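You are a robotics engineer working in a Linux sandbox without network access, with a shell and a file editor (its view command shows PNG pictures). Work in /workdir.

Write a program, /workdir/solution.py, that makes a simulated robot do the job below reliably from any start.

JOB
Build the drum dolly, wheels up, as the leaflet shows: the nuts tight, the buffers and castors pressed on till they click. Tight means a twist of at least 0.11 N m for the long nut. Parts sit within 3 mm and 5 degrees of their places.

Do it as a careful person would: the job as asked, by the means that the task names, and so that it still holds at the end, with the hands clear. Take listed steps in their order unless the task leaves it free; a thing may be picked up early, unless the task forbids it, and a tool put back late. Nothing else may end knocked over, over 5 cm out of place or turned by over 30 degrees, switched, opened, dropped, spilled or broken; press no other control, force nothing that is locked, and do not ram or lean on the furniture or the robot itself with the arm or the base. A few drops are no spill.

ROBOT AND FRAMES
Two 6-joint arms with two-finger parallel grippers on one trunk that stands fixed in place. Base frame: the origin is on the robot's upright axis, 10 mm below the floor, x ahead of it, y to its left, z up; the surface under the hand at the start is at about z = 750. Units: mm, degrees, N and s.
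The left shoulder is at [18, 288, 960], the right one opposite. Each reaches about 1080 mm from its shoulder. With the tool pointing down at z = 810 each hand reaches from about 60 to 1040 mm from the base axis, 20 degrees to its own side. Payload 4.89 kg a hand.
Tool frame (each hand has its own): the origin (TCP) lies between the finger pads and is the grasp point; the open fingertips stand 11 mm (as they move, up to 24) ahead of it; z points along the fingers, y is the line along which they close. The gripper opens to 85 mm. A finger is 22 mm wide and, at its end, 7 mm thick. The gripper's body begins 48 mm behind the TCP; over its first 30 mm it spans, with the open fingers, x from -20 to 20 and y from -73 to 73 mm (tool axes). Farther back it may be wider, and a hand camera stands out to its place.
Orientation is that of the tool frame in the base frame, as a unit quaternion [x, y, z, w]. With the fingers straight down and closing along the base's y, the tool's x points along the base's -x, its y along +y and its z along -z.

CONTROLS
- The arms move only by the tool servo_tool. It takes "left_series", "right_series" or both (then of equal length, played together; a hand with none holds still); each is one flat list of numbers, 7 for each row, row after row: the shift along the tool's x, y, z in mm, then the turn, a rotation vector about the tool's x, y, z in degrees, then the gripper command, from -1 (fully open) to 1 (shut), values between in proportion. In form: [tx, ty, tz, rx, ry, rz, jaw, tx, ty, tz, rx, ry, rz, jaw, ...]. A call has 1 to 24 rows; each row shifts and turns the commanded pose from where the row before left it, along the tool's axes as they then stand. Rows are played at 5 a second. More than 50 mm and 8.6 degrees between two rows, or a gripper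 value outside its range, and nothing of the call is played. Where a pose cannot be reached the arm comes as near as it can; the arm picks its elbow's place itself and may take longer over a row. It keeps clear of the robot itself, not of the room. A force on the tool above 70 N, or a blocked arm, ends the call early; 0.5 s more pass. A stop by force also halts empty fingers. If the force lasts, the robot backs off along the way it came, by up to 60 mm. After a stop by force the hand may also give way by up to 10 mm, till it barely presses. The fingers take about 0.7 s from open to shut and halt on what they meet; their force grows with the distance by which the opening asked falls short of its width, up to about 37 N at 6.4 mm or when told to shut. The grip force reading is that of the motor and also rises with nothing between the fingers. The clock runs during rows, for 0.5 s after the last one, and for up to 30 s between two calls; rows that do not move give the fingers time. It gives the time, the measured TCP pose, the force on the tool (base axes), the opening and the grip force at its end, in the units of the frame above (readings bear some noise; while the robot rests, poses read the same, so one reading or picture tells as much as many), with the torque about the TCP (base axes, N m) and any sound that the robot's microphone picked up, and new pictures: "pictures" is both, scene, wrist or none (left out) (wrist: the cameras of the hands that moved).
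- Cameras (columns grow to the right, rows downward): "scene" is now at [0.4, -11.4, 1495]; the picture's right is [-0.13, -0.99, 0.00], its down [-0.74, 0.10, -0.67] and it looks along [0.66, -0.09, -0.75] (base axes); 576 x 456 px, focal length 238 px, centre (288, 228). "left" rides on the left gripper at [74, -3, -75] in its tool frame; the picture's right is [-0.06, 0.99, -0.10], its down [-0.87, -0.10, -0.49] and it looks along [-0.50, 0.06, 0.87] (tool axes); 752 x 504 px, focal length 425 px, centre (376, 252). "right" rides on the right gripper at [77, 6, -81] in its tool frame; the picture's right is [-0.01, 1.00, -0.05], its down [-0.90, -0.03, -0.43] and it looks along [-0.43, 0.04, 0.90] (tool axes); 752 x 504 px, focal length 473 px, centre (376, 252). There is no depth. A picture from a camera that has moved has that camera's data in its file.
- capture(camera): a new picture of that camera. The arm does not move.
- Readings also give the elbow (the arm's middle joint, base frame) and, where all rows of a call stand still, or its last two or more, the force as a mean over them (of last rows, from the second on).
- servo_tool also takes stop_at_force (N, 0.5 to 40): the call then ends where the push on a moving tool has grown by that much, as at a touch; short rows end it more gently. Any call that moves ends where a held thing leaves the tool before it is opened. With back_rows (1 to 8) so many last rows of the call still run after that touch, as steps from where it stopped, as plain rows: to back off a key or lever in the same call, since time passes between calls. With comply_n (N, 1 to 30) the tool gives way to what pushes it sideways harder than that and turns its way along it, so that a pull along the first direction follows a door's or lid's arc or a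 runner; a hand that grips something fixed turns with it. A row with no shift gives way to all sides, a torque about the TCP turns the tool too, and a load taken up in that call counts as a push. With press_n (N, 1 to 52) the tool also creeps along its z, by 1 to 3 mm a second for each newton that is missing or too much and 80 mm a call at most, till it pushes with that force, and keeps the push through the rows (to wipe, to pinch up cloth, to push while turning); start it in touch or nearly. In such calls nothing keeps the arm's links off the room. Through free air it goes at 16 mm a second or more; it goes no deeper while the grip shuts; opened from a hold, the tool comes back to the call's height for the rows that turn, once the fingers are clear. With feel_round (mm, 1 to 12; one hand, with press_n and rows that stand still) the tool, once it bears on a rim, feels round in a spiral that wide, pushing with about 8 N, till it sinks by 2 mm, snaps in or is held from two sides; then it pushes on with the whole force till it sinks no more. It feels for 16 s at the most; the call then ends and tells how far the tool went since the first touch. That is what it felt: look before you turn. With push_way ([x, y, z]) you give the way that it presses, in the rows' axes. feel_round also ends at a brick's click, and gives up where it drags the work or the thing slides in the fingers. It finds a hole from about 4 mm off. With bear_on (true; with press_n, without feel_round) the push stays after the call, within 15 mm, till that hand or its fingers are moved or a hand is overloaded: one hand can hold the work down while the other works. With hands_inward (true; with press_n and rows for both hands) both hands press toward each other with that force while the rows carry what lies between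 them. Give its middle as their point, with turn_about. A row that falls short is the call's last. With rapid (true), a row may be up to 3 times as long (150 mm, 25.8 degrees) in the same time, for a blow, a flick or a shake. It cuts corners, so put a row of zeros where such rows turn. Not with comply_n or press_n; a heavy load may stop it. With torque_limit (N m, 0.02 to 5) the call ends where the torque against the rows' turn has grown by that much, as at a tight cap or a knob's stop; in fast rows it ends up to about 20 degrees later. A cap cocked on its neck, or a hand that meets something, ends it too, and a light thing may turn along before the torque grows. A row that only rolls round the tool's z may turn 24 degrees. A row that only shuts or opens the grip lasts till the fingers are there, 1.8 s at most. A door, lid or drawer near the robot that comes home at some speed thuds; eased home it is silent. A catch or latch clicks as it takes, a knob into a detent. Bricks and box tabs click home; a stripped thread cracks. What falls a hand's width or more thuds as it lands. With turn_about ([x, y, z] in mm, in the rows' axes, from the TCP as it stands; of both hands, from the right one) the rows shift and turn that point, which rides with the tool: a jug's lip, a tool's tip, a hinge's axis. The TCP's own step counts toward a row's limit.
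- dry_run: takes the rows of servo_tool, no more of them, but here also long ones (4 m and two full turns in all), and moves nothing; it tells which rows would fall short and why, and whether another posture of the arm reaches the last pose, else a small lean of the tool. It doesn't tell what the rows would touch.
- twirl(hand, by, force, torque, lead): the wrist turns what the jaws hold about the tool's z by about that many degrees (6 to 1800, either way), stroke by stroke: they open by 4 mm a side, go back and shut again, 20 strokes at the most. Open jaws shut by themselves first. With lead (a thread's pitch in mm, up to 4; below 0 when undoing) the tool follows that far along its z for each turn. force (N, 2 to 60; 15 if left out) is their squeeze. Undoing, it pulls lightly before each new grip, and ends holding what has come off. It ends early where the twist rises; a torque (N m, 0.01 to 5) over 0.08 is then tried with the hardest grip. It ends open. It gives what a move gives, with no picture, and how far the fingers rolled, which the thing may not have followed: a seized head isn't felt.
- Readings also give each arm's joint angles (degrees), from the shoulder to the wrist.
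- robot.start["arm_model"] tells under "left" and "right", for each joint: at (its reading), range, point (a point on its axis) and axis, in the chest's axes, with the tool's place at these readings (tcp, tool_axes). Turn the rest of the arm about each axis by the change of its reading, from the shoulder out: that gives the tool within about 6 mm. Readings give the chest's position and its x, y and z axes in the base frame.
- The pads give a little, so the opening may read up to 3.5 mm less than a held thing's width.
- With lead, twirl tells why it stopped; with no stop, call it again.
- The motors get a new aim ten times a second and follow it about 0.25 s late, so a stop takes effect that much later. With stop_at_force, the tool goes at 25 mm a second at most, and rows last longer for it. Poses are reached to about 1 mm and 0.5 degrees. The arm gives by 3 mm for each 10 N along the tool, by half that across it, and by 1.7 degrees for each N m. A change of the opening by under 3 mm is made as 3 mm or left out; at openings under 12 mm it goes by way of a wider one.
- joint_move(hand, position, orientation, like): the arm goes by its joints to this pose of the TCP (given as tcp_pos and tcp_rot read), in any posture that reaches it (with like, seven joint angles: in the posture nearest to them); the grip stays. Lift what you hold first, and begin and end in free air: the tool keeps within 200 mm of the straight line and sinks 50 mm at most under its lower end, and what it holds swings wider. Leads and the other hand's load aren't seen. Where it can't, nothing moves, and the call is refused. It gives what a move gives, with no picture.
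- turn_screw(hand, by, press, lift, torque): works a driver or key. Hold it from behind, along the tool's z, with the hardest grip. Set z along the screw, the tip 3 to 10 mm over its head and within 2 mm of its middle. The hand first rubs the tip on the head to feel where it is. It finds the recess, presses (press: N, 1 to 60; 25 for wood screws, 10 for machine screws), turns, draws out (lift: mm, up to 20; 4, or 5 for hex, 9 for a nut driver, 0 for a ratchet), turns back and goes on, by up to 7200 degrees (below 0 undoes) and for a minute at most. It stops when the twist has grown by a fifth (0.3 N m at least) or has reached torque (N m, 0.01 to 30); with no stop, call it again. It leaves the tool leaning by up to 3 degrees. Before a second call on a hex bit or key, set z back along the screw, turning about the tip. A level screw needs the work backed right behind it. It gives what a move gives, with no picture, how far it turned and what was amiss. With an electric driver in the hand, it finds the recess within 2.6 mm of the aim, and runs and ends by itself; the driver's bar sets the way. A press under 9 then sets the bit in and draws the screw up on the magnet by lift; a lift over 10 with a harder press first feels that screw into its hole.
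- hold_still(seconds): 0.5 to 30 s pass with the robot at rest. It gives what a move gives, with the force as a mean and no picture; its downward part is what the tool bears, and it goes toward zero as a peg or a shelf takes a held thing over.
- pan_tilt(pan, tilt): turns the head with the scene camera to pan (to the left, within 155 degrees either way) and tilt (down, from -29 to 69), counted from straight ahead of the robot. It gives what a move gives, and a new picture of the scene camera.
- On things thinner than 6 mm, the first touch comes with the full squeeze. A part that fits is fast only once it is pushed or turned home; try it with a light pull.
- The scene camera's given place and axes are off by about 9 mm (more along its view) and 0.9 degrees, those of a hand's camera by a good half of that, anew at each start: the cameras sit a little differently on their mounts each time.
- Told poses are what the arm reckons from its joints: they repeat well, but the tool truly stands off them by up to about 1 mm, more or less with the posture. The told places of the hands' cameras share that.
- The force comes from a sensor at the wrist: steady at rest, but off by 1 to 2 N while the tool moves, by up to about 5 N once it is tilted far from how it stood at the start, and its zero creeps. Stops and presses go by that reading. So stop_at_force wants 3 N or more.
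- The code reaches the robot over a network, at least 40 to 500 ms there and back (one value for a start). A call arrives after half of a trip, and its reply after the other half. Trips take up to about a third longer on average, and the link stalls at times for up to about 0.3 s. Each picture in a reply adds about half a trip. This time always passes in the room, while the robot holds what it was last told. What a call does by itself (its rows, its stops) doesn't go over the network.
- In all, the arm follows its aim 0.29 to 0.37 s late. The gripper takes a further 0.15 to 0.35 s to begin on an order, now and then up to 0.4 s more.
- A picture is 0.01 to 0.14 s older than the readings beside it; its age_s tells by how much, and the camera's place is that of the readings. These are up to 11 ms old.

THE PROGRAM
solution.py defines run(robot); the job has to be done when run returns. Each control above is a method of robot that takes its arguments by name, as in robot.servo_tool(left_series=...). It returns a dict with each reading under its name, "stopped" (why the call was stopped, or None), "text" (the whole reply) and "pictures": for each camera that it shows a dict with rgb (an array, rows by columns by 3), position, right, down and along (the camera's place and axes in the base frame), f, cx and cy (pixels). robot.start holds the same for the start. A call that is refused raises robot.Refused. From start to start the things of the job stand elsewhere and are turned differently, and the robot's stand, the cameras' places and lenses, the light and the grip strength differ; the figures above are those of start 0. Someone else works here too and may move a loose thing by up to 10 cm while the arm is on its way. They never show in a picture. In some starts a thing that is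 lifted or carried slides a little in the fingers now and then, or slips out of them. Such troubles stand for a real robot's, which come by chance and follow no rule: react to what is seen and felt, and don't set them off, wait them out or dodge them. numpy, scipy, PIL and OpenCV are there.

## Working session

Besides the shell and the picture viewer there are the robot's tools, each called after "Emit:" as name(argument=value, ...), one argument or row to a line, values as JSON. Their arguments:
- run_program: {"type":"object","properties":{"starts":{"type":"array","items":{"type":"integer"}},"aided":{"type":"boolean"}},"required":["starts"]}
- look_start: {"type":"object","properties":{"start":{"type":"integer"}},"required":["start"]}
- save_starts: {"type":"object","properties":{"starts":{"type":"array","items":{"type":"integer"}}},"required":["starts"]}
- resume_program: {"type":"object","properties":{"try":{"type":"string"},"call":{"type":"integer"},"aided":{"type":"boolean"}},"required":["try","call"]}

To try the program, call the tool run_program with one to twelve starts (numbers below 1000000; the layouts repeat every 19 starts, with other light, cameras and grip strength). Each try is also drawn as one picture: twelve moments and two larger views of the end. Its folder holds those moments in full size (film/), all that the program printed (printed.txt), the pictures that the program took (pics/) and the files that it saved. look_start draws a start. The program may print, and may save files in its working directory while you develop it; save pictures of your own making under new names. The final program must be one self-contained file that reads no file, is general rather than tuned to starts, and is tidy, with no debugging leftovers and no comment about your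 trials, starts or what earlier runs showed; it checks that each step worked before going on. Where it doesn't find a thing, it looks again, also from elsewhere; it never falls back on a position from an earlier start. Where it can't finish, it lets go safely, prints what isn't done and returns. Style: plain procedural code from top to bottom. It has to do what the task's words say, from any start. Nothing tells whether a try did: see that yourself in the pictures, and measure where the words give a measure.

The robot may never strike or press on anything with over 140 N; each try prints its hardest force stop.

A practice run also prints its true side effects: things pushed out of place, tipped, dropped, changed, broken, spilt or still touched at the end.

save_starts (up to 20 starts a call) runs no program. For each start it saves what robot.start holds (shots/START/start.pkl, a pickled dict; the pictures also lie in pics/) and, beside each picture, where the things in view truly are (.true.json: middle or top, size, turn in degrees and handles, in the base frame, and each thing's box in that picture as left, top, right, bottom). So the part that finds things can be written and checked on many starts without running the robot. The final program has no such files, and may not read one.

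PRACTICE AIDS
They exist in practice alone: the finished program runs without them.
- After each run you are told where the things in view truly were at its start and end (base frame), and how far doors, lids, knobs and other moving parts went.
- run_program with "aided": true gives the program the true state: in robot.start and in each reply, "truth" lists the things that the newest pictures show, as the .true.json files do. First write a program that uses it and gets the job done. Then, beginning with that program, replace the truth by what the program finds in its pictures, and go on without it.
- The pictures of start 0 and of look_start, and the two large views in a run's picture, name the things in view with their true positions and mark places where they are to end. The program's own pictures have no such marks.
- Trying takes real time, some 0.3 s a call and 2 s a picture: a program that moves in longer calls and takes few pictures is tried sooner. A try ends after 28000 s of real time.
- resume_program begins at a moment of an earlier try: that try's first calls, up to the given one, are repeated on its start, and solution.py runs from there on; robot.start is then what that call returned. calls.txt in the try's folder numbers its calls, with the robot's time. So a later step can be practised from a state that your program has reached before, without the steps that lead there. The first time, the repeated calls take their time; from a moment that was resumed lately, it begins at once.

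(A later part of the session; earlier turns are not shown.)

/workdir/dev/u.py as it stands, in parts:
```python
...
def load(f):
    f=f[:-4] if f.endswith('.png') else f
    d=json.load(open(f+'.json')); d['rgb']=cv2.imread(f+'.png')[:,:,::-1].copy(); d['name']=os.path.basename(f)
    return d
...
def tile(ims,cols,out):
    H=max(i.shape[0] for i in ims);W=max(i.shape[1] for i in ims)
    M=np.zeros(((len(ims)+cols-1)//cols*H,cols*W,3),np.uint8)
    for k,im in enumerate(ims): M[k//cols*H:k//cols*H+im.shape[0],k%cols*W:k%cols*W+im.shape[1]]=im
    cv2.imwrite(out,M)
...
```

Emit:
run_program(
  starts=[207,208,209,210,211,212,213,214,215,216,217,218],
)

```text
start 207: the program ran to its end; ended at 2218 s after 835 calls; force stops 0; side effects: none; picture: runs/025_start207/film.png
truly, at the start (base frame, mm): dolly pan middle [637.0, 59.0, 769.0], turned -77.0 degrees; dolly leg middle [565.0, 281.0, 750.0], turned 7.0 degrees; thick washer middle [712.0, 444.0, 755.0], turned -98.0 degrees; dolly leg middle [550.0, 376.0, 750.0], turned -179.0 degrees; thick washer middle [701.0, 387.0, 755.0], turned -109.0 degrees; dolly leg middle [575.0, 506.0, 750.0], turned 177.0 degrees; thick washer middle [686.0, 330.0, 755.0], turned 68.0 degrees; dolly leg middle [583.0, 447.0, 750.0], turned 0.0 degrees; thick washer middle [680.0, 272.0, 755.0], turned 79.0 degrees; long nut middle [745.0, 345.0, 747.0], turned 92.0 degrees; swivel castor middle [892.0, -195.0, 751.0], turned -120.0 degrees; round buffer middle [586.0, -163.0, 748.0], turned 103.0 degrees; long nut middle [812.0, 350.0, 747.0], turned -18.0 degrees; swivel castor middle [656.0, -146.0, 751.0], turned 149.0 degrees; round buffer middle [629.0, -240.0, 748.0], turned 176.0 degrees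; long nut middle [487.0, 459.0, 747.0], turned 94.0 degrees
truly, at the end (base frame, mm): dolly pan middle [635.0, 61.0, 769.0], turned -77.0 degrees; dolly leg middle [707.0, 15.0, 780.0], turned -32.0 degrees; thick washer middle [572.0, 101.0, 785.0], turned -69.0 degrees; dolly leg middle [591.0, -11.0, 780.0], turned -122.0 degrees; thick washer middle [596.0, -3.0, 785.0], turned -80.0 degrees; dolly leg middle [564.0, 105.0, 780.0], turned 148.0 degrees; thick washer middle [675.0, 125.0, 785.0], turned 98.0 degrees; dolly leg middle [681.0, 132.0, 780.0], turned 58.0 degrees; thick washer middle [699.0, 20.0, 785.0], turned 104.0 degrees; long nut middle [595.0, -3.0, 801.0], turned -14.0 degrees; swivel castor middle [750.0, -12.0, 810.0], turned -33.0 degrees; round buffer middle [664.0, -64.0, 778.0], turned 146.0 degrees; long nut middle [572.0, 101.0, 801.0], turned 166.0 degrees; swivel castor middle [564.0, -53.0, 810.0], turned -122.0 degrees; round buffer middle [511.0, 32.0, 778.0], turned -175.0 degrees; long nut middle [699.0, 21.0, 801.0], turned -13.0 degrees
Setback: a leg is no longer where it was
A leg is on.
A leg is on.
A leg is on.
A leg is on.
A washer is on.
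A washer is on.
A washer is on.
A washer is on.
A nut is on.
A nut is on.
A nut is on.
A nut is on.
A buffer is on.
A buffer is on.
A buffer is on.
A buffer is on.
A castor is on.
A castor is on.
A castor is on.
A castor is on.
The dolly is built.

start 208: the program ran to its end; ended at 2147 s after 850 calls; force stops 0; side effects: none; picture: runs/025_start208/film.png
truly, at the start (base frame, mm): dolly pan middle [675.0, -34.0, 777.0], turned -85.0 degrees; dolly leg middle [660.0, 185.0, 760.0], turned -5.0 degrees; thick washer middle [824.0, 371.0, 767.0], turned 85.0 degrees; dolly leg middle [667.0, 266.0, 760.0], turned -178.0 degrees; thick washer middle [820.0, 316.0, 767.0], turned 85.0 degrees; dolly leg middle [668.0, 348.0, 760.0], turned -144.0 degrees; thick washer middle [815.0, 260.0, 767.0], turned 85.0 degrees; dolly leg middle [952.0, 363.0, 760.0], turned -82.0 degrees; thick washer middle [811.0, 205.0, 767.0], turned 85.0 degrees; long nut middle [807.0, 148.0, 757.0], turned -21.0 degrees; swivel castor middle [599.0, -286.0, 761.0], turned -138.0 degrees; round buffer middle [544.0, -420.0, 758.0], turned -74.0 degrees; long nut middle [764.0, 343.0, 757.0], turned -70.0 degrees; swivel castor middle [771.0, -474.0, 761.0], turned -121.0 degrees; round buffer middle [676.0, -415.0, 758.0], turned -178.0 degrees; long nut middle [558.0, 240.0, 757.0], turned 37.0 degrees
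truly, at the end (base frame, mm): dolly pan middle [675.0, -33.0, 777.0], turned -85.0 degrees; dolly leg middle [735.0, -83.0, 787.0], turned -40.0 degrees; thick washer middle [621.0, 11.0, 792.0], turned 75.0 degrees; dolly leg middle [625.0, -93.0, 787.0], turned -130.0 degrees; thick washer middle [631.0, -86.0, 792.0], turned 76.0 degrees; dolly leg middle [615.0, 16.0, 787.0], turned 140.0 degrees; thick washer middle [719.0, 20.0, 792.0], turned 77.0 degrees; dolly leg middle [726.0, 26.0, 787.0], turned 50.0 degrees; thick washer middle [727.0, -78.0, 792.0], turned 74.0 degrees; long nut middle [719.0, 20.0, 807.0], turned 161.0 degrees; swivel castor middle [596.0, -129.0, 815.0], turned -129.0 degrees; round buffer middle [665.0, 83.0, 786.0], turned -67.0 degrees; long nut middle [630.0, -86.0, 807.0], turned -79.0 degrees; swivel castor middle [580.0, 45.0, 815.0], turned 140.0 degrees; round buffer middle [558.0, -44.0, 786.0], turned -174.0 degrees; long nut middle [728.0, -78.0, 807.0], turned -78.0 degrees
A leg is on.
A leg is on.
A leg is on.
A leg is on.
A washer is on.
A washer is on.
A washer is on.
A washer is on.
Setback: a nut is no longer where it was
A nut is on.
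A nut is on.
A nut is on.
A nut is on.
A buffer is on.
A buffer is on.
A buffer is on.
A buffer is on.
A castor is on.
A castor is on.
A castor is on.
A castor is on.
The dolly is built.

start 209: the program ran to its end; ended at 2816 s after 1067 calls; force stops 0; side effects: none; picture: runs/025_start209/film.png
truly, at the start (base frame, mm): dolly pan middle [683.0, -110.0, 779.0], turned -88.0 degrees; dolly leg middle [599.0, 101.0, 761.0], turned -73.0 degrees; thick washer middle [739.0, 267.0, 768.0], turned -87.0 degrees; dolly leg middle [896.0, 219.0, 761.0], turned -7.0 degrees; thick washer middle [742.0, 206.0, 768.0], turned 97.0 degrees; dolly leg middle [570.0, 302.0, 761.0], turned -10.0 degrees; thick washer middle [743.0, 146.0, 768.0], turned -89.0 degrees; dolly leg middle [588.0, 248.0, 761.0], turned -4.0 degrees; thick washer middle [747.0, 86.0, 768.0], turned 87.0 degrees; long nut middle [701.0, -434.0, 758.0], turned 113.0 degrees; swivel castor middle [699.0, -521.0, 762.0], turned -171.0 degrees; round buffer middle [813.0, 39.0, 760.0], turned -177.0 degrees; long nut middle [669.0, 175.0, 758.0], turned 163.0 degrees; swivel castor middle [945.0, -393.0, 762.0], turned 106.0 degrees; round buffer middle [840.0, 157.0, 760.0], turned 30.0 degrees; long nut middle [972.0, -517.0, 758.0], turned 31.0 degrees
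truly, at the end (base frame, mm): dolly pan middle [682.0, -109.0, 779.0], turned -89.0 degrees; dolly leg middle [736.0, -52.0, 788.0], turned 46.0 degrees; dolly leg middle [626.0, -55.0, 788.0], turned 136.0 degrees; dolly leg middle [739.0, -164.0, 788.0], turned -44.0 degrees; dolly leg middle [628.0, -166.0, 788.0], turned -134.0 degrees; long nut middle [733.0, -157.0, 809.0], turned -125.0 degrees; swivel castor middle [768.0, -18.0, 816.0], turned 45.0 degrees; round buffer middle [685.0, -228.0, 787.0], turned -177.0 degrees; swivel castor middle [592.0, -23.0, 816.0], turned 137.0 degrees; round buffer middle [563.0, -112.0, 787.0], turned 30.0 degrees; swivel castor middle [773.0, -197.0, 816.0], turned -44.0 degrees; round buffer middle [679.0, 10.0, 787.0], turned 32.0 degrees; swivel castor middle [596.0, -200.0, 816.0], turned -133.0 degrees; round buffer middle [801.0, -106.0, 787.0], turned -146.0 degrees; folded blue shorts middle [551.0, 529.0, 773.0], turned -89.0 degrees; folded blue shorts middle [555.0, 533.0, 757.0], turned -92.0 degrees
A leg is on.
Setback: the left hand was stopped: stopped in row 9 (left hand): the held thing left the tool; the commanded pose is now the measured one
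A leg is on.
A leg is on.
A leg is on.
A washer is on.
A washer is on.
A washer is on.
A washer is on.
A nut is on.
A nut is on.
A nut is on.
A nut is on.
A buffer is on.
A buffer is on.
A buffer is on.
A buffer is on.
Setback: the right hand was stopped: stopped in row 7 (right hand): the held thing left the tool; the commanded pose is now the measured one
Setback: the right hand was stopped: stopped in row 5 (right hand): the held thing left the tool; the commanded pose is now the measured one
A castor is on.
A castor is on.
A castor is on.
Setback: a castor did not come up with the jaws
A castor is on.
The dolly is built.

start 210: the program ran to its end; ended at 2280 s after 788 calls; force stops 0; side effects: none; picture: runs/025_start210/film.png
truly, at the start (base frame, mm): dolly pan middle [638.0, -22.0, 769.0], turned -92.0 degrees; dolly leg middle [603.0, 172.0, 751.0], turned 5.0 degrees; thick washer middle [701.0, 362.0, 758.0], turned -87.0 degrees; dolly leg middle [601.0, 334.0, 751.0], turned 66.0 degrees; thick washer middle [705.0, 303.0, 758.0], turned 76.0 degrees; dolly leg middle [888.0, 420.0, 751.0], turned -96.0 degrees; thick washer middle [707.0, 250.0, 758.0], turned -82.0 degrees; dolly leg middle [505.0, 341.0, 751.0], turned -104.0 degrees; thick washer middle [715.0, 194.0, 758.0], turned 89.0 degrees; long nut middle [925.0, 312.0, 747.0], turned -169.0 degrees; swivel castor middle [924.0, -253.0, 752.0], turned -79.0 degrees; round buffer middle [528.0, -253.0, 749.0], turned 174.0 degrees; long nut middle [508.0, 177.0, 747.0], turned 24.0 degrees; swivel castor middle [645.0, -398.0, 752.0], turned -154.0 degrees; round buffer middle [929.0, -422.0, 749.0], turned 159.0 degrees; long nut middle [637.0, 244.0,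 747.0], turned 28.0 degrees
truly, at the end (base frame, mm): dolly pan middle [637.0, -21.0, 769.0], turned -92.0 degrees; dolly leg middle [693.0, -81.0, 779.0], turned -47.0 degrees; thick washer middle [589.0, 32.0, 784.0], turned -75.0 degrees; dolly leg middle [697.0, 33.0, 779.0], turned 43.0 degrees; dolly leg middle [582.0, 37.0, 779.0], turned 133.0 degrees; thick washer middle [690.0, 27.0, 784.0], turned -70.0 degrees; dolly leg middle [578.0, -76.0, 779.0], turned -137.0 degrees; long nut middle [588.0, 32.0, 800.0], turned 109.0 degrees; swivel castor middle [725.0, -117.0, 807.0], turned -47.0 degrees; round buffer middle [759.0, -26.0, 777.0], turned -157.0 degrees; swivel castor middle [543.0, -109.0, 807.0], turned -137.0 degrees; round buffer middle [515.0, -16.0, 777.0], turned -145.0 degrees; long nut middle [690.0, 27.0, 800.0], turned -72.0 degrees; swivel castor middle [733.0, 66.0, 807.0], turned 44.0 degrees; round buffer middle [632.0, -143.0, 777.0], turned -78.0 degrees; long nut middle [584.0, -70.0, 800.0], turned -64.0 degrees
Setback: a leg is no longer where it was
A leg is on.
A leg is on.
A leg is on.
A leg is on.
A washer is on.
A washer is on.
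A washer is on.
A washer is on.
A nut is on.
A nut is on.
A nut is on.
A nut is on.
A buffer is on.
A buffer is on.
A buffer is on.
A buffer is on.
A castor is on.
A castor is on.
A castor is on.
A castor is on.
The dolly is built.

start 211: the program ran to its end; ended at 2176 s after 746 calls; force stops 0; side effects: none; picture: runs/025_start211/film.png
truly, at the start (base frame, mm): dolly pan middle [642.0, 73.0, 773.0], turned -94.0 degrees; dolly leg middle [605.0, 256.0, 754.0], turned 26.0 degrees; thick washer middle [709.0, 460.0, 762.0], turned -90.0 degrees; dolly leg middle [555.0, 320.0, 754.0], turned 19.0 degrees; thick washer middle [713.0, 401.0, 762.0], turned -91.0 degrees; dolly leg middle [537.0, 407.0, 754.0], turned -14.0 degrees; thick washer middle [712.0, 341.0, 762.0], turned 100.0 degrees; dolly leg middle [562.0, 510.0, 754.0], turned 2.0 degrees; thick washer middle [714.0, 282.0, 762.0], turned -94.0 degrees; long nut middle [765.0, 391.0, 750.0], turned -122.0 degrees; swivel castor middle [860.0, -260.0, 755.0], turned -84.0 degrees; round buffer middle [600.0, -108.0, 752.0], turned -35.0 degrees; long nut middle [525.0, -106.0, 750.0], turned -135.0 degrees; swivel castor middle [873.0, -180.0, 755.0], turned 72.0 degrees; round buffer middle [513.0, -353.0, 752.0], turned -85.0 degrees; long nut middle [655.0, 325.0, 750.0], turned 109.0 degrees
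truly, at the end (base frame, mm): dolly pan middle [642.0, 72.0, 773.0], turned -94.0 degrees; dolly leg middle [706.0, 126.0, 783.0], turned 41.0 degrees; thick washer middle [594.0, 128.0, 789.0], turned -78.0 degrees; dolly leg middle [697.0, 8.0, 783.0], turned -49.0 degrees; thick washer middle [586.0, 24.0, 789.0], turned -81.0 degrees; dolly leg middle [588.0, 135.0, 783.0], turned 131.0 degrees; thick washer middle [698.0, 120.0, 789.0], turned 110.0 degrees; dolly leg middle [579.0, 17.0, 783.0], turned -139.0 degrees; thick washer middle [691.0, 16.0, 789.0], turned -82.0 degrees; long nut middle [586.0, 24.0, 805.0], turned 180.0 degrees; swivel castor middle [730.0, -29.0, 813.0], turned -49.0 degrees; round buffer middle [768.0, 63.0, 782.0], turned -71.0 degrees; long nut middle [698.0, 121.0, 805.0], turned 120.0 degrees; swivel castor middle [542.0, -15.0, 813.0], turned -140.0 degrees; round buffer middle [651.0, 198.0, 782.0], turned -57.0 degrees; long nut middle [691.0, 16.0, 805.0], turned -148.0 degrees
A leg is on.
A leg is on.
A leg is on.
A leg is on.
A washer is on.
A washer is on.
A washer is on.
A washer is on.
A nut is on.
A nut is on.
A nut is on.
A nut is on.
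A buffer is on.
A buffer is on.
A buffer is on.
A buffer is on.
A castor is on.
A castor is on.
A castor is on.
A castor is on.
The dolly is built.

start 212: the program ran to its end; ended at 2297 s after 808 calls; force stops 1, the hardest at 70 N; side effects: none; picture: runs/025_start212/film.png
truly, at the start (base frame, mm): dolly pan middle [652.0, -49.0, 770.0], turned -79.0 degrees; dolly leg middle [498.0, 165.0, 752.0], turned -90.0 degrees; thick washer middle [693.0, 278.0, 760.0], turned -43.0 degrees; dolly leg middle [596.0, 133.0, 752.0], turned -146.0 degrees; thick washer middle [709.0, 230.0, 760.0], turned 102.0 degrees; dolly leg middle [601.0, 256.0, 752.0], turned 170.0 degrees; thick washer middle [726.0, 179.0, 760.0], turned -64.0 degrees; dolly leg middle [589.0, 324.0, 752.0], turned -8.0 degrees; thick washer middle [745.0, 127.0, 760.0], turned -69.0 degrees; long nut middle [576.0, -297.0, 749.0], turned 27.0 degrees; swivel castor middle [826.0, -378.0, 753.0], turned -84.0 degrees; round buffer middle [562.0, -535.0, 751.0], turned 87.0 degrees; long nut middle [808.0, 125.0, 749.0], turned -92.0 degrees; swivel castor middle [653.0, -451.0, 753.0], turned -114.0 degrees; round buffer middle [862.0, -487.0, 751.0], turned -41.0 degrees; long nut middle [804.0, 264.0, 749.0], turned -99.0 degrees
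truly, at the end (base frame, mm): dolly pan middle [651.0, -48.0, 770.0], turned -79.0 degrees; dolly leg middle [717.0, -94.0, 780.0], turned -35.0 degrees; thick washer middle [612.0, -106.0, 785.0], turned -58.0 degrees; dolly leg middle [608.0, -114.0, 780.0], turned -124.0 degrees; thick washer middle [691.0, 10.0, 785.0], turned 95.0 degrees; dolly leg middle [586.0, -4.0, 780.0], turned 145.0 degrees; thick washer middle [709.0, -88.0, 785.0], turned -71.0 degrees; dolly leg middle [696.0, 17.0, 780.0], turned 55.0 degrees; swivel castor middle [548.0, 22.0, 808.0], turned 146.0 degrees; round buffer middle [629.0, 69.0, 778.0], turned 98.0 degrees; long nut middle [709.0, -88.0, 800.0], turned -14.0 degrees; swivel castor middle [582.0, -153.0, 808.0], turned -123.0 degrees; round buffer middle [534.0, -71.0, 778.0], turned -32.0 degrees; long nut middle [612.0, -106.0, 800.0], turned 112.0 degrees; swivel castor middle [723.0, 55.0, 808.0], turned 55.0 degrees; round buffer middle [674.0, -165.0, 778.0], turned -19.0 degrees
A leg is on.
A leg is on.
A leg is on.
A leg is on.
A washer is on.
A washer is on.
A washer is on.
A washer is on.
Setback: the right hand was stopped: stopped in row 5 (right hand): the held thing left the tool; the commanded pose is now the measured one
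A nut is on.
A nut is on.
A nut is on.
A nut is on.
A buffer is on.
A buffer is on.
A buffer is on.
A buffer is on.
A castor is on.
A castor is on.
A castor is on.
A castor is on.
The dolly is built.

start 213: the program ran to its end; ended at 2039 s after 774 calls; force stops 0; side effects: none; picture: runs/025_start213/film.png
truly, at the start (base frame, mm): dolly pan middle [652.0, -50.0, 770.0], turned -105.0 degrees; dolly leg middle [553.0, 155.0, 752.0], turned -138.0 degrees; thick washer middle [680.0, 318.0, 760.0], turned 113.0 degrees; dolly leg middle [924.0, 368.0, 752.0], turned -104.0 degrees; thick washer middle [703.0, 259.0, 760.0], turned -66.0 degrees; dolly leg middle [522.0, 281.0, 752.0], turned 178.0 degrees; thick washer middle [730.0, 205.0, 760.0], turned -66.0 degrees; dolly leg middle [536.0, 363.0, 752.0], turned 11.0 degrees; thick washer middle [758.0, 150.0, 760.0], turned -62.0 degrees; long nut middle [809.0, 254.0, 749.0], turned -121.0 degrees; swivel castor middle [583.0, -352.0, 754.0], turned 154.0 degrees; round buffer middle [697.0, -456.0, 751.0], turned 6.0 degrees; long nut middle [783.0, 315.0, 749.0], turned -57.0 degrees; swivel castor middle [746.0, -292.0, 754.0], turned -2.0 degrees; round buffer middle [564.0, -273.0, 751.0], turned 101.0 degrees; long nut middle [623.0, 155.0, 749.0], turned 96.0 degrees
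truly, at the end (base frame, mm): dolly pan middle [651.0, -50.0, 770.0], turned -105.0 degrees; dolly leg middle [582.0, -90.0, 780.0], turned -150.0 degrees; dolly leg middle [691.0, -121.0, 780.0], turned -60.0 degrees; thick washer middle [686.0, -112.0, 786.0], turned -67.0 degrees; dolly leg middle [611.0, 20.0, 780.0], turned 120.0 degrees; thick washer middle [589.0, -86.0, 786.0], turned -96.0 degrees; dolly leg middle [722.0, -10.0, 780.0], turned 30.0 degrees; long nut middle [615.0, 13.0, 801.0], turned -133.0 degrees; swivel castor middle [764.0, 14.0, 809.0], turned 30.0 degrees; round buffer middle [533.0, -18.0, 779.0], turned 17.0 degrees; long nut middle [589.0, -85.0, 801.0], turned 46.0 degrees; swivel castor middle [540.0, -114.0, 809.0], turned -150.0 degrees; round buffer middle [683.0, 68.0, 779.0], turned 114.0 degrees; long nut middle [687.0, -112.0, 801.0], turned 46.0 degrees; swivel castor middle [715.0, -162.0, 809.0], turned -61.0 degrees; round buffer middle [619.0, -167.0, 779.0], turned -86.0 degrees
A leg is on.
A leg is on.
A leg is on.
A leg is on.
A washer is on.
A washer is on.
A washer is on.
A washer is on.
A nut is on.
A nut is on.
A nut is on.
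A nut is on.
A buffer is on.
A buffer is on.
A buffer is on.
A buffer is on.
A castor is on.
A castor is on.
A castor is on.
A castor is on.
The dolly is built.

start 214: the program ran to its end; ended at 2215 s after 713 calls; force stops 0; side effects: none; picture: runs/025_start214/film.png
truly, at the start (base frame, mm): dolly pan middle [646.0, 92.0, 774.0], turned -80.0 degrees; dolly leg middle [639.0, 266.0, 757.0], turned 4.0 degrees; thick washer middle [726.0, 445.0, 763.0], turned 93.0 degrees; dolly leg middle [602.0, 372.0, 757.0], turned 163.0 degrees; thick washer middle [731.0, 390.0, 763.0], turned -84.0 degrees; dolly leg middle [743.0, 517.0, 757.0], turned 176.0 degrees; thick washer middle [736.0, 333.0, 763.0], turned 96.0 degrees; dolly leg middle [620.0, 444.0, 757.0], turned -3.0 degrees; thick washer middle [738.0, 275.0, 763.0], turned 73.0 degrees; long nut middle [800.0, 396.0, 753.0], turned -42.0 degrees; swivel castor middle [699.0, -225.0, 758.0], turned -147.0 degrees; round buffer middle [849.0, -229.0, 755.0], turned 96.0 degrees; long nut middle [834.0, 329.0, 753.0], turned -126.0 degrees; swivel castor middle [682.0, -114.0, 758.0], turned 12.0 degrees; round buffer middle [525.0, -315.0, 755.0], turned -19.0 degrees; long nut middle [863.0, 385.0, 753.0], turned -149.0 degrees
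truly, at the end (base frame, mm): dolly pan middle [645.0, 94.0, 774.0], turned -80.0 degrees; dolly leg middle [711.0, 47.0, 784.0], turned -35.0 degrees; thick washer middle [588.0, 134.0, 789.0], turned 88.0 degrees; dolly leg middle [600.0, 29.0, 784.0], turned -125.0 degrees; thick washer middle [605.0, 37.0, 789.0], turned -89.0 degrees; dolly leg middle [581.0, 139.0, 784.0], turned 145.0 degrees; thick washer middle [687.0, 151.0, 789.0], turned 89.0 degrees; dolly leg middle [692.0, 158.0, 784.0], turned 55.0 degrees; thick washer middle [704.0, 53.0, 789.0], turned 62.0 degrees; long nut middle [605.0, 36.0, 805.0], turned -21.0 degrees; swivel castor middle [573.0, -9.0, 812.0], turned -126.0 degrees; round buffer middle [528.0, 73.0, 783.0], turned 74.0 degrees; long nut middle [686.0, 151.0, 805.0], turned -136.0 degrees; swivel castor middle [543.0, 167.0, 812.0], turned 143.0 degrees; round buffer middle [763.0, 114.0, 783.0], turned 21.0 degrees; long nut middle [588.0, 134.0, 805.0], turned 164.0 degrees
A leg is on.
A leg is on.
A leg is on.
A leg is on.
A washer is on.
A washer is on.
A washer is on.
A washer is on.
A nut is on.
A nut is on.
A nut is on.
A nut is on.
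A buffer is on.
A buffer is on.
A buffer is on.
A buffer is on.
A castor is on.
A castor is on.
A castor is on.
A castor is on.
The dolly is built.

start 215: the program ran to its end; ended at 2357 s after 854 calls; force stops 0; side effects: none; picture: runs/025_start215/film.png
truly, at the start (base frame, mm): dolly pan middle [721.0, -35.0, 773.0], turned -81.0 degrees; dolly leg middle [624.0, 143.0, 754.0], turned 11.0 degrees; thick washer middle [796.0, 322.0, 759.0], turned -102.0 degrees; dolly leg middle [645.0, 209.0, 754.0], turned -12.0 degrees; thick washer middle [805.0, 273.0, 759.0], turned -85.0 degrees; dolly leg middle [703.0, 270.0, 754.0], turned -162.0 degrees; thick washer middle [808.0, 214.0, 759.0], turned -62.0 degrees; dolly leg middle [875.0, 195.0, 754.0], turned -90.0 degrees; thick washer middle [809.0, 163.0, 759.0], turned -79.0 degrees; long nut middle [980.0, 252.0, 750.0], turned -55.0 degrees; swivel castor middle [830.0, -443.0, 755.0], turned 144.0 degrees; round buffer middle [713.0, -345.0, 752.0], turned -87.0 degrees; long nut middle [972.0, 312.0, 750.0], turned -97.0 degrees; swivel castor middle [728.0, -256.0, 755.0], turned 92.0 degrees; round buffer middle [620.0, -408.0, 752.0], turned 94.0 degrees; long nut middle [938.0, 188.0, 750.0], turned -110.0 degrees
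truly, at the end (base frame, mm): dolly pan middle [721.0, -34.0, 773.0], turned -81.0 degrees; dolly leg middle [790.0, -84.0, 784.0], turned -36.0 degrees; thick washer middle [676.0, -96.0, 789.0], turned -118.0 degrees; dolly leg middle [772.0, 36.0, 784.0], turned 54.0 degrees; thick washer middle [660.0, 10.0, 789.0], turned -94.0 degrees; dolly leg middle [671.0, -103.0, 784.0], turned -126.0 degrees; thick washer middle [766.0, 28.0, 789.0], turned -71.0 degrees; dolly leg middle [652.0, 16.0, 784.0], turned 144.0 degrees; thick washer middle [782.0, -78.0, 789.0], turned -80.0 degrees; long nut middle [659.0, 11.0, 806.0], turned 3.0 degrees; swivel castor middle [831.0, -113.0, 814.0], turned -36.0 degrees; round buffer middle [701.0, 94.0, 782.0], turned -80.0 degrees; long nut middle [783.0, -78.0, 806.0], turned 60.0 degrees; swivel castor middle [611.0, 46.0, 814.0], turned 144.0 degrees; round buffer middle [848.0, -13.0, 782.0], turned 162.0 degrees; long nut middle [676.0, -95.0, 806.0], turned 35.0 degrees
A leg is on.
A leg is on.
A leg is on.
A leg is on.
A washer is on.
A washer is on.
A washer is on.
A washer is on.
Setback: a nut is no longer where it was
A nut is on.
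A nut is on.
A nut is on.
A nut is on.
A buffer is on.
A buffer is on.
A buffer is on.
A buffer is on.
A castor is on.
A castor is on.
A castor is on.
A castor is on.
The dolly is built.

start 216: the program ran to its end; ended at 2228 s after 832 calls; force stops 0; side effects: none; picture: runs/025_start216/film.png
truly, at the start (base frame, mm): dolly pan middle [641.0, -109.0, 780.0], turned -81.0 degrees; dolly leg middle [592.0, 79.0, 761.0], turned 1.0 degrees; thick washer middle [732.0, 260.0, 767.0], turned -85.0 degrees; dolly leg middle [594.0, 153.0, 761.0], turned -176.0 degrees; thick washer middle [736.0, 201.0, 767.0], turned 89.0 degrees; dolly leg middle [550.0, 207.0, 761.0], turned 7.0 degrees; thick washer middle [735.0, 141.0, 767.0], turned 88.0 degrees; dolly leg middle [547.0, 296.0, 761.0], turned 23.0 degrees; thick washer middle [735.0, 84.0, 767.0], turned -96.0 degrees; long nut middle [841.0, 218.0, 758.0], turned -170.0 degrees; swivel castor middle [506.0, -366.0, 763.0], turned -110.0 degrees; round buffer middle [620.0, -319.0, 760.0], turned 139.0 degrees; long nut middle [891.0, -389.0, 758.0], turned 19.0 degrees; swivel castor middle [811.0, -503.0, 762.0], turned 71.0 degrees; round buffer middle [555.0, -459.0, 760.0], turned 46.0 degrees; long nut middle [797.0, 142.0, 758.0], turned 7.0 degrees
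truly, at the end (base frame, mm): dolly pan middle [642.0, -108.0, 780.0], turned -81.0 degrees; dolly leg middle [576.0, -60.0, 790.0], turned 144.0 degrees; thick washer middle [686.0, -50.0, 795.0], turned -92.0 degrees; dolly leg middle [593.0, -175.0, 790.0], turned -126.0 degrees; thick washer middle [584.0, -65.0, 795.0], turned 81.0 degrees; dolly leg middle [709.0, -158.0, 790.0], turned -36.0 degrees; thick washer middle [598.0, -167.0, 795.0], turned 82.0 degrees; dolly leg middle [691.0, -42.0, 790.0], turned 53.0 degrees; thick washer middle [701.0, -152.0, 795.0], turned -107.0 degrees; long nut middle [598.0, -167.0, 811.0], turned 50.0 degrees; swivel castor middle [721.0, -3.0, 819.0], turned 53.0 degrees; round buffer middle [764.0, -90.0, 788.0], turned 174.0 degrees; long nut middle [685.0, -49.0, 811.0], turned -6.0 degrees; swivel castor middle [748.0, -186.0, 819.0], turned -36.0 degrees; round buffer middle [623.0, 14.0, 788.0], turned 84.0 degrees; long nut middle [701.0, -152.0, 811.0], turned -157.0 degrees
A leg is on.
Setback: a leg is no longer where it was
A leg is on.
A leg is on.
A leg is on.
A washer is on.
A washer is on.
A washer is on.
A washer is on.
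A nut is on.
A nut is on.
A nut is on.
A nut is on.
A buffer is on.
A buffer is on.
A buffer is on.
A buffer is on.
A castor is on.
A castor is on.
A castor is on.
A castor is on.
The dolly is built.

start 217: the program ran to its end; ended at 2773 s after 991 calls; force stops 1, the hardest at 70 N; side effects: none; picture: runs/025_start217/film.png
truly, at the start (base frame, mm): dolly pan middle [712.0, 12.0, 772.0], turned -89.0 degrees; dolly leg middle [633.0, 186.0, 753.0], turned 13.0 degrees; thick washer middle [827.0, 361.0, 759.0], turned -99.0 degrees; dolly leg middle [675.0, 255.0, 753.0], turned 4.0 degrees; thick washer middle [823.0, 307.0, 759.0], turned 88.0 degrees; dolly leg middle [672.0, 343.0, 753.0], turned 121.0 degrees; thick washer middle [810.0, 251.0, 759.0], turned 85.0 degrees; dolly leg middle [880.0, 455.0, 753.0], turned 150.0 degrees; thick washer middle [800.0, 202.0, 759.0], turned -82.0 degrees; long nut middle [631.0, -398.0, 749.0], turned -88.0 degrees; swivel castor middle [565.0, -394.0, 754.0], turned 128.0 degrees; round buffer middle [1038.0, 285.0, 751.0], turned -77.0 degrees; long nut middle [713.0, 415.0, 749.0], turned -172.0 degrees; swivel castor middle [659.0, -184.0, 754.0], turned -98.0 degrees; round buffer middle [672.0, -302.0, 751.0], turned -16.0 degrees; long nut middle [995.0, 230.0, 749.0], turned 24.0 degrees
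truly, at the end (base frame, mm): dolly pan middle [712.0, 13.0, 772.0], turned -89.0 degrees; dolly leg middle [774.0, -46.0, 782.0], turned -44.0 degrees; thick washer middle [658.0, 65.0, 788.0], turned -83.0 degrees; dolly leg middle [772.0, 73.0, 782.0], turned 46.0 degrees; thick washer middle [659.0, -41.0, 788.0], turned 105.0 degrees; dolly leg middle [654.0, -48.0, 782.0], turned -134.0 degrees; thick washer middle [765.0, 66.0, 788.0], turned 101.0 degrees; dolly leg middle [652.0, 71.0, 782.0], turned 136.0 degrees; thick washer middle [767.0, -40.0, 788.0], turned -67.0 degrees; long nut middle [765.0, 67.0, 804.0], turned 166.0 degrees; swivel castor middle [807.0, 109.0, 812.0], turned 46.0 degrees; round buffer middle [585.0, 11.0, 781.0], turned -75.0 degrees; long nut middle [660.0, -41.0, 804.0], turned 18.0 degrees; swivel castor middle [809.0, -82.0, 812.0], turned -45.0 degrees; round buffer middle [840.0, 15.0, 781.0], turned 46.0 degrees; long nut middle [658.0, 65.0, 804.0], turned -13.0 degrees
A leg is on.
Setback: a leg is no longer where it was
A leg is on.
A leg is on.
A leg is on.
A washer is on.
A washer is on.
A washer is on.
A washer is on.
A nut is on.
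A nut is on.
A nut is on.
Setback: the left hand was stopped: stopped in row 6 (left hand): the held thing left the tool; the commanded pose is now the measured one
A nut is on.
A buffer is on.
A buffer is on.
A buffer is on.
A buffer is on.
Setback: a castor does not sit where it should
A castor is on.
A castor is on.
A castor is on.
A castor is on.
The dolly is built.

start 218: the program ran to its end; ended at 2011 s after 815 calls; force stops 0; side effects: none; picture: runs/025_start218/film.png
truly, at the start (base frame, mm): dolly pan middle [632.0, 60.0, 763.0], turned -72.0 degrees; dolly leg middle [564.0, 275.0, 744.0], turned 2.0 degrees; thick washer middle [715.0, 432.0, 750.0], turned 95.0 degrees; dolly leg middle [578.0, 322.0, 744.0], turned 178.0 degrees; thick washer middle [725.0, 375.0, 750.0], turned 115.0 degrees; dolly leg middle [614.0, 373.0, 744.0], turned -6.0 degrees; thick washer middle [742.0, 320.0, 750.0], turned 103.0 degrees; dolly leg middle [490.0, 454.0, 744.0], turned -86.0 degrees; thick washer middle [751.0, 261.0, 750.0], turned -82.0 degrees; long nut middle [827.0, 426.0, 740.0], turned -126.0 degrees; swivel castor middle [906.0, -308.0, 745.0], turned 52.0 degrees; round buffer middle [576.0, 472.0, 742.0], turned -71.0 degrees; long nut middle [576.0, -321.0, 740.0], turned 18.0 degrees; swivel castor middle [655.0, -327.0, 745.0], turned -41.0 degrees; round buffer middle [571.0, -189.0, 742.0], turned -149.0 degrees; long nut middle [920.0, 344.0, 740.0], turned -132.0 degrees
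truly, at the end (base frame, mm): dolly pan middle [632.0, 60.0, 763.0], turned -72.0 degrees; dolly leg middle [710.0, 21.0, 774.0], turned -27.0 degrees; dolly leg middle [592.0, -17.0, 774.0], turned -117.0 degrees; thick washer middle [667.0, 129.0, 780.0], turned 91.0 degrees; dolly leg middle [555.0, 100.0, 774.0], turned 153.0 degrees; dolly leg middle [672.0, 139.0, 774.0], turned 64.0 degrees; thick washer middle [701.0, 25.0, 780.0], turned -118.0 degrees; long nut middle [701.0, 25.0, 796.0], turned 42.0 degrees; swivel castor middle [756.0, -2.0, 805.0], turned -25.0 degrees; round buffer middle [507.0, 20.0, 772.0], turned -55.0 degrees; long nut middle [667.0, 129.0, 796.0], turned -177.0 degrees; swivel castor middle [569.0, -63.0, 805.0], turned -118.0 degrees; round buffer middle [591.0, 185.0, 772.0], turned -102.0 degrees; long nut middle [563.0, 95.0, 796.0], turned 17.0 degrees; swivel castor middle [509.0, 124.0, 805.0], turned 153.0 degrees; round buffer middle [672.0, -64.0, 772.0], turned 103.0 degrees
A leg is on.
A leg is on.
A leg is on.
A leg is on.
A washer is on.
A washer is on.
A washer is on.
A washer is on.
A nut is on.
A nut is on.
Setback: a nut is no longer where it was
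A nut is on.
A nut is on.
A buffer is on.
A buffer is on.
A buffer is on.
A buffer is on.
A castor is on.
A castor is on.
A castor is on.
A castor is on.
The dolly is built.
```

```bash
cd /workdir; ls runs/025_start212 runs/025_start212/film; ls runs/025_start212/pics | tail -3; tail -5 runs/025_start212/calls.txt | cut -c1-300; grep -n -i "twirl" runs/025_start212/calls.txt | head -4 | cut -c1-400; grep -n -i "force on\|70 N\|above" runs/025_start21[27]/calls.txt | cut -c1-400 | head
```

```text
runs/025_start212:
calls.txt
film
film.png
pics
printed.txt
solution.py

runs/025_start212/film:
00_0s.png
01_53s.png
02_137s.png
03_202s.png
04_290s.png
05_459s.png
06_635s.png
07_1107s.png
08_1302s.png
09_1593s.png
10_1998s.png
11_2297s.png
861_right.png
863_right.json
863_right.png
804 2289.3 s servo_tool
805 2292.9 s servo_tool
806 2294.1 s servo_tool
807 2295.2 s servo_tool
808 2297.0 s servo_tool
342:342 757.0 s twirl
343:343 819.4 s twirl
344:344 875.8 s twirl
395:395 1043.4 s twirl
```

View /workdir/runs/025_start212/film.png

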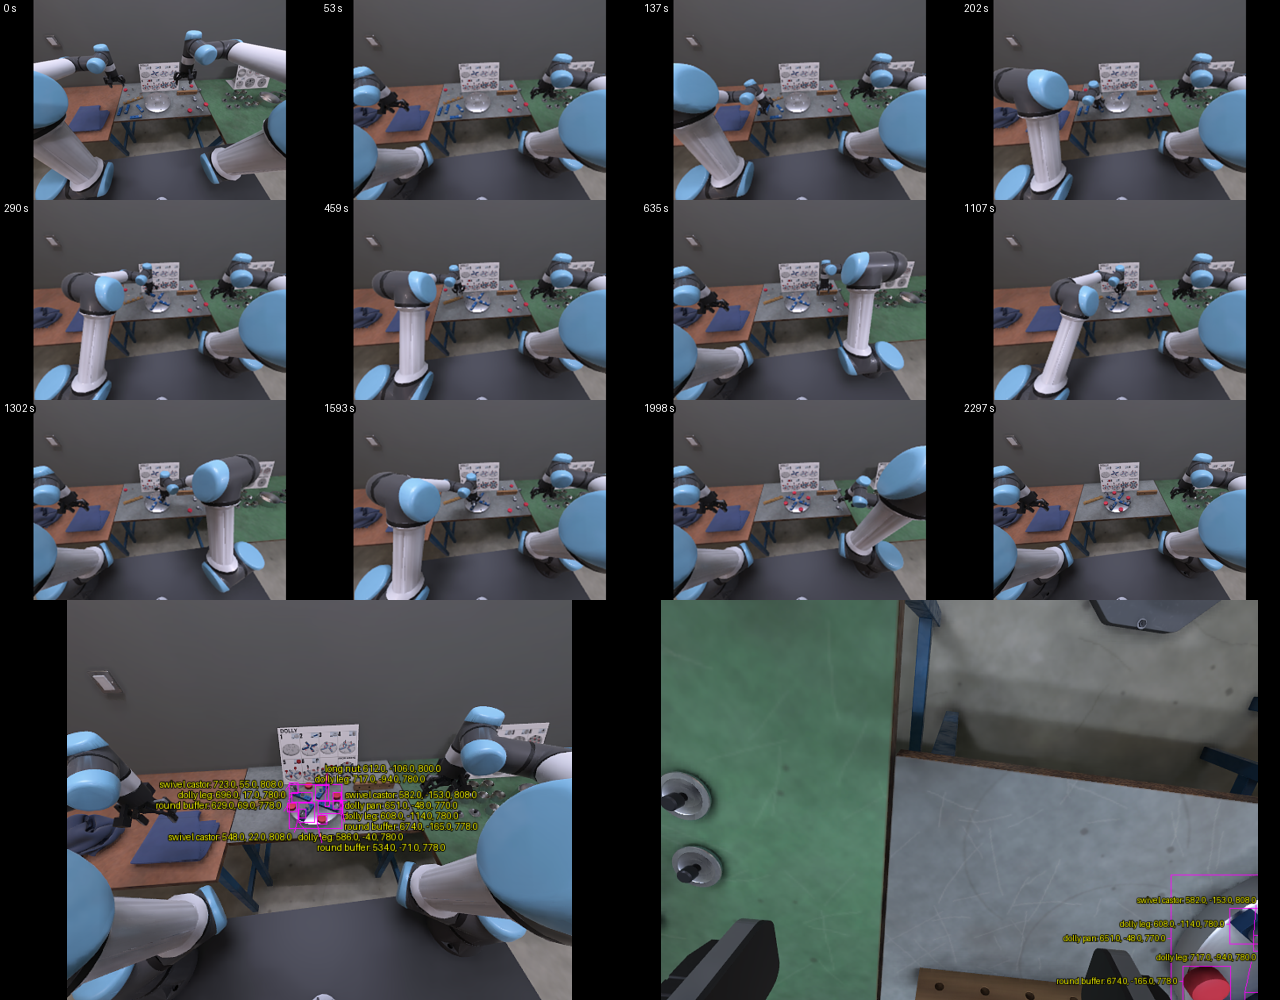

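```bash
cd /workdir && for s in 207 208 209 210 211 212 213 214 215 216 217 218; do echo $s $(grep -c twirl runs/025_start$s/calls.txt) $(ls runs/025_start$s/pics/*.png | wc -l) $(ls -v runs/025_start$s/pics/*.png | tail -2); done; cat dev/mont.py; cat runs/025_start212/pics/863_right.json; awk '{print $4,$5,$6,$7}' runs/025_start212/calls.txt | sort | uniq -c
```

```text
207 9 241 runs/025_start207/pics/887_right.png runs/025_start207/pics/889_right.png
208 12 245 runs/025_start208/pics/900_right.png runs/025_start208/pics/902_right.png
209 12 336 runs/025_start209/pics/1124_right.png runs/025_start209/pics/1126_right.png
210 12 237 runs/025_start210/pics/837_right.png runs/025_start210/pics/839_right.png
211 11 205 runs/025_start211/pics/797_right.png runs/025_start211/pics/800_right.png
212 12 235 runs/025_start212/pics/861_right.png runs/025_start212/pics/863_right.png
213 9 213 runs/025_start213/pics/824_right.png runs/025_start213/pics/826_right.png
214 12 202 runs/025_start214/pics/766_right.png runs/025_start214/pics/768_right.png
215 12 244 runs/025_start215/pics/906_right.png runs/025_start215/pics/908_right.png
216 12 239 runs/025_start216/pics/885_right.png runs/025_start216/pics/887_right.png
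217 12 304 runs/025_start217/pics/1046_right.png runs/025_start217/pics/1048_right.png
218 8 236 runs/025_start218/pics/866_left.png runs/025_start218/pics/868_left.png
#!/usr/bin/env python3
# mont.py out cols scale files...   (hand pictures turned upright unless NOROT)
import sys,cv2,os,numpy as np
out,cols,sc=sys.argv[1],int(sys.argv[2]),float(sys.argv[3])
ims=[]
crop=os.environ.get('CROP')
for f in sys.argv[4:]:
    im=cv2.imread(f)
    if crop:
        a,b,c,d=map(int,crop.split(',')); im=im[b:d,a:c]
    if os.environ.get('ROT'): im=im[::-1,::-1]
    im=cv2.resize(im,None,fx=sc,fy=sc,interpolation=cv2.INTER_AREA if sc<1 else cv2.INTER_CUBIC)
    cv2.putText(im,os.path.basename(f)[:-4],(3,14),0,0.45,(0,255,255),1)
    ims.append(im)
H=max(i.shape[0] for i in ims);W=max(i.shape[1] for i in ims)
rows=(len(ims)+cols-1)//cols
M=np.zeros((rows*H,cols*W,3),np.uint8)
for k,im in enumerate(ims): M[k//cols*H:k//cols*H+im.shape[0],k%cols*W:k%cols*W+im.shape[1]]=im
cv2.imwrite(out,M)
{"position": [610.3, -36.1, 987.2], "right": [0.4255, 0.9045, -0.0296], "down": [0.7243, -0.3208, 0.6103], "along": [0.5426, -0.2811, -0.7916], "f": 420.4, "cx": 376.0, "cy": 252.0, "age_s": 0.105}    232 capture   
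    564 servo_tool   
     12 twirl   
```

```bash
cd /workdir/dev && python - <<'EOF'
from u import *
ims=[]
for s in range(207,219):
    fs=sorted(glob.glob(f'../runs/025_start{s}/pics/*.png'),key=lambda f:int(os.path.basename(f).split('_')[0]))
    im=cv2.resize(cv2.imread(fs[-1])[::-1,::-1],None,fx=0.68,fy=0.68,interpolation=cv2.INTER_AREA)
    cv2.putText(im,str(s),(4,20),0,0.7,(0,255,255),2); ims.append(im)
tile(ims,3,'../v/end025.png')
EOF
```

```text
(no output)
```

View /workdir/v/end025.png

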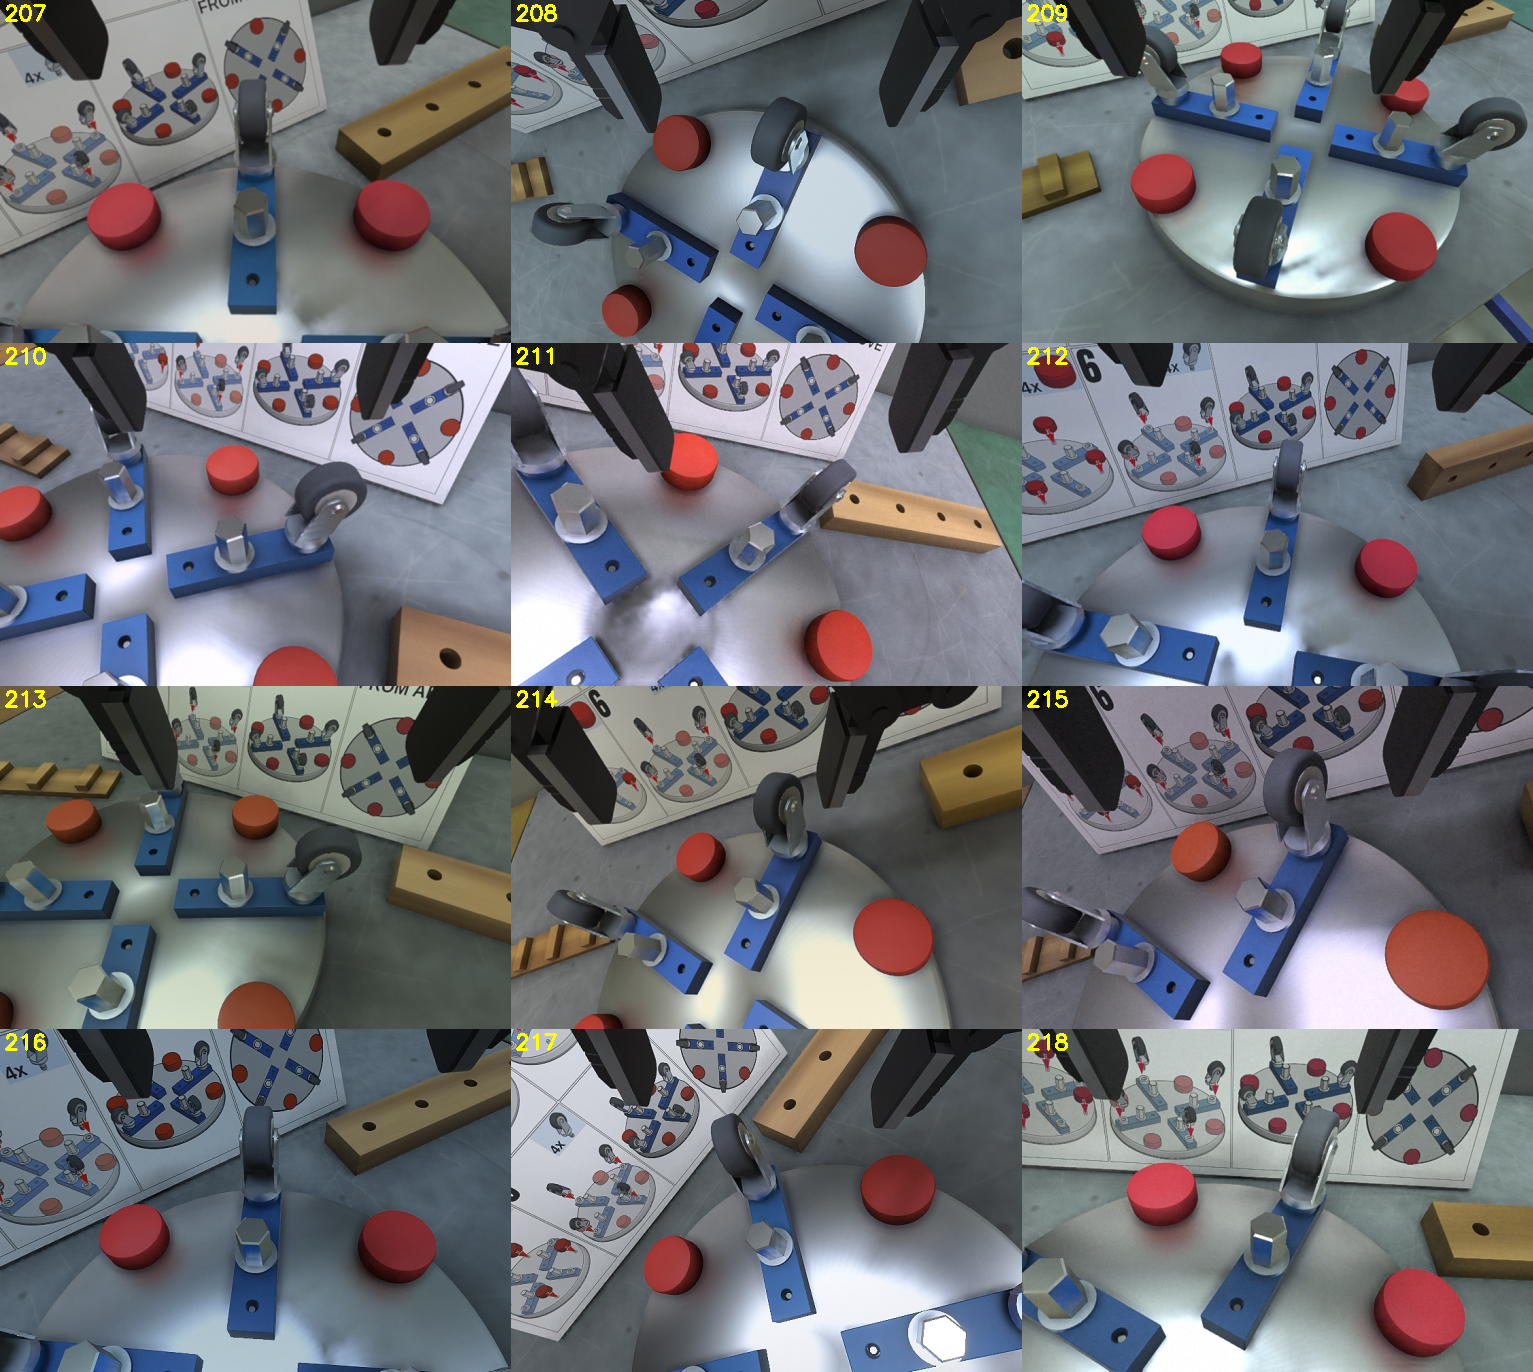

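```bash
cd /workdir/dev && ls ../runs/025_start217/pics | head -8; python - <<'EOF'
from u import *
pan={207:(635,61,769),208:(675,-33,777),209:(682,-109,779),210:(637,-21,769),211:(642,72,773),212:(651,-48,770),213:(651,-50,770),214:(645,94,774),215:(721,-34,773),216:(642,-108,780),217:(712,13,772),218:(632,60,763)}
ims=[]
for s,c in pan.items():
    f=sorted(glob.glob(f'../runs/025_start{s}/film/*.png'))[-1]; im=cv2.imread(f)
    d=json.load(open(glob.glob(f'../runs/025_start{s}/pics/*scene.json')[0]))
    P=np.array(c)+[0,0,30]-d['position']; z=P@d['along']; k=im.shape[1]/(2*d['cx'])
    u,v=int(k*(P@d['right']/z*d['f']+d['cx'])),int(k*(P@d['down']/z*d['f']+d['cy']))
    h=int(60*k)
    im=cv2.resize(im[v-h:v+int(h*.8),u-h:u+h],(384,346),interpolation=cv2.INTER_CUBIC)
    cv2.putText(im,str(s),(4,20),0,0.7,(0,255,255),2); ims.append(im)
tile(ims,4,'../v/end025s.png'); print(k)
EOF
```

```text
000_left.json
000_left.png
000_right.json
000_right.png
000_scene.json
000_scene.png
002_left.json
002_left.png
1.1111111111111112
```

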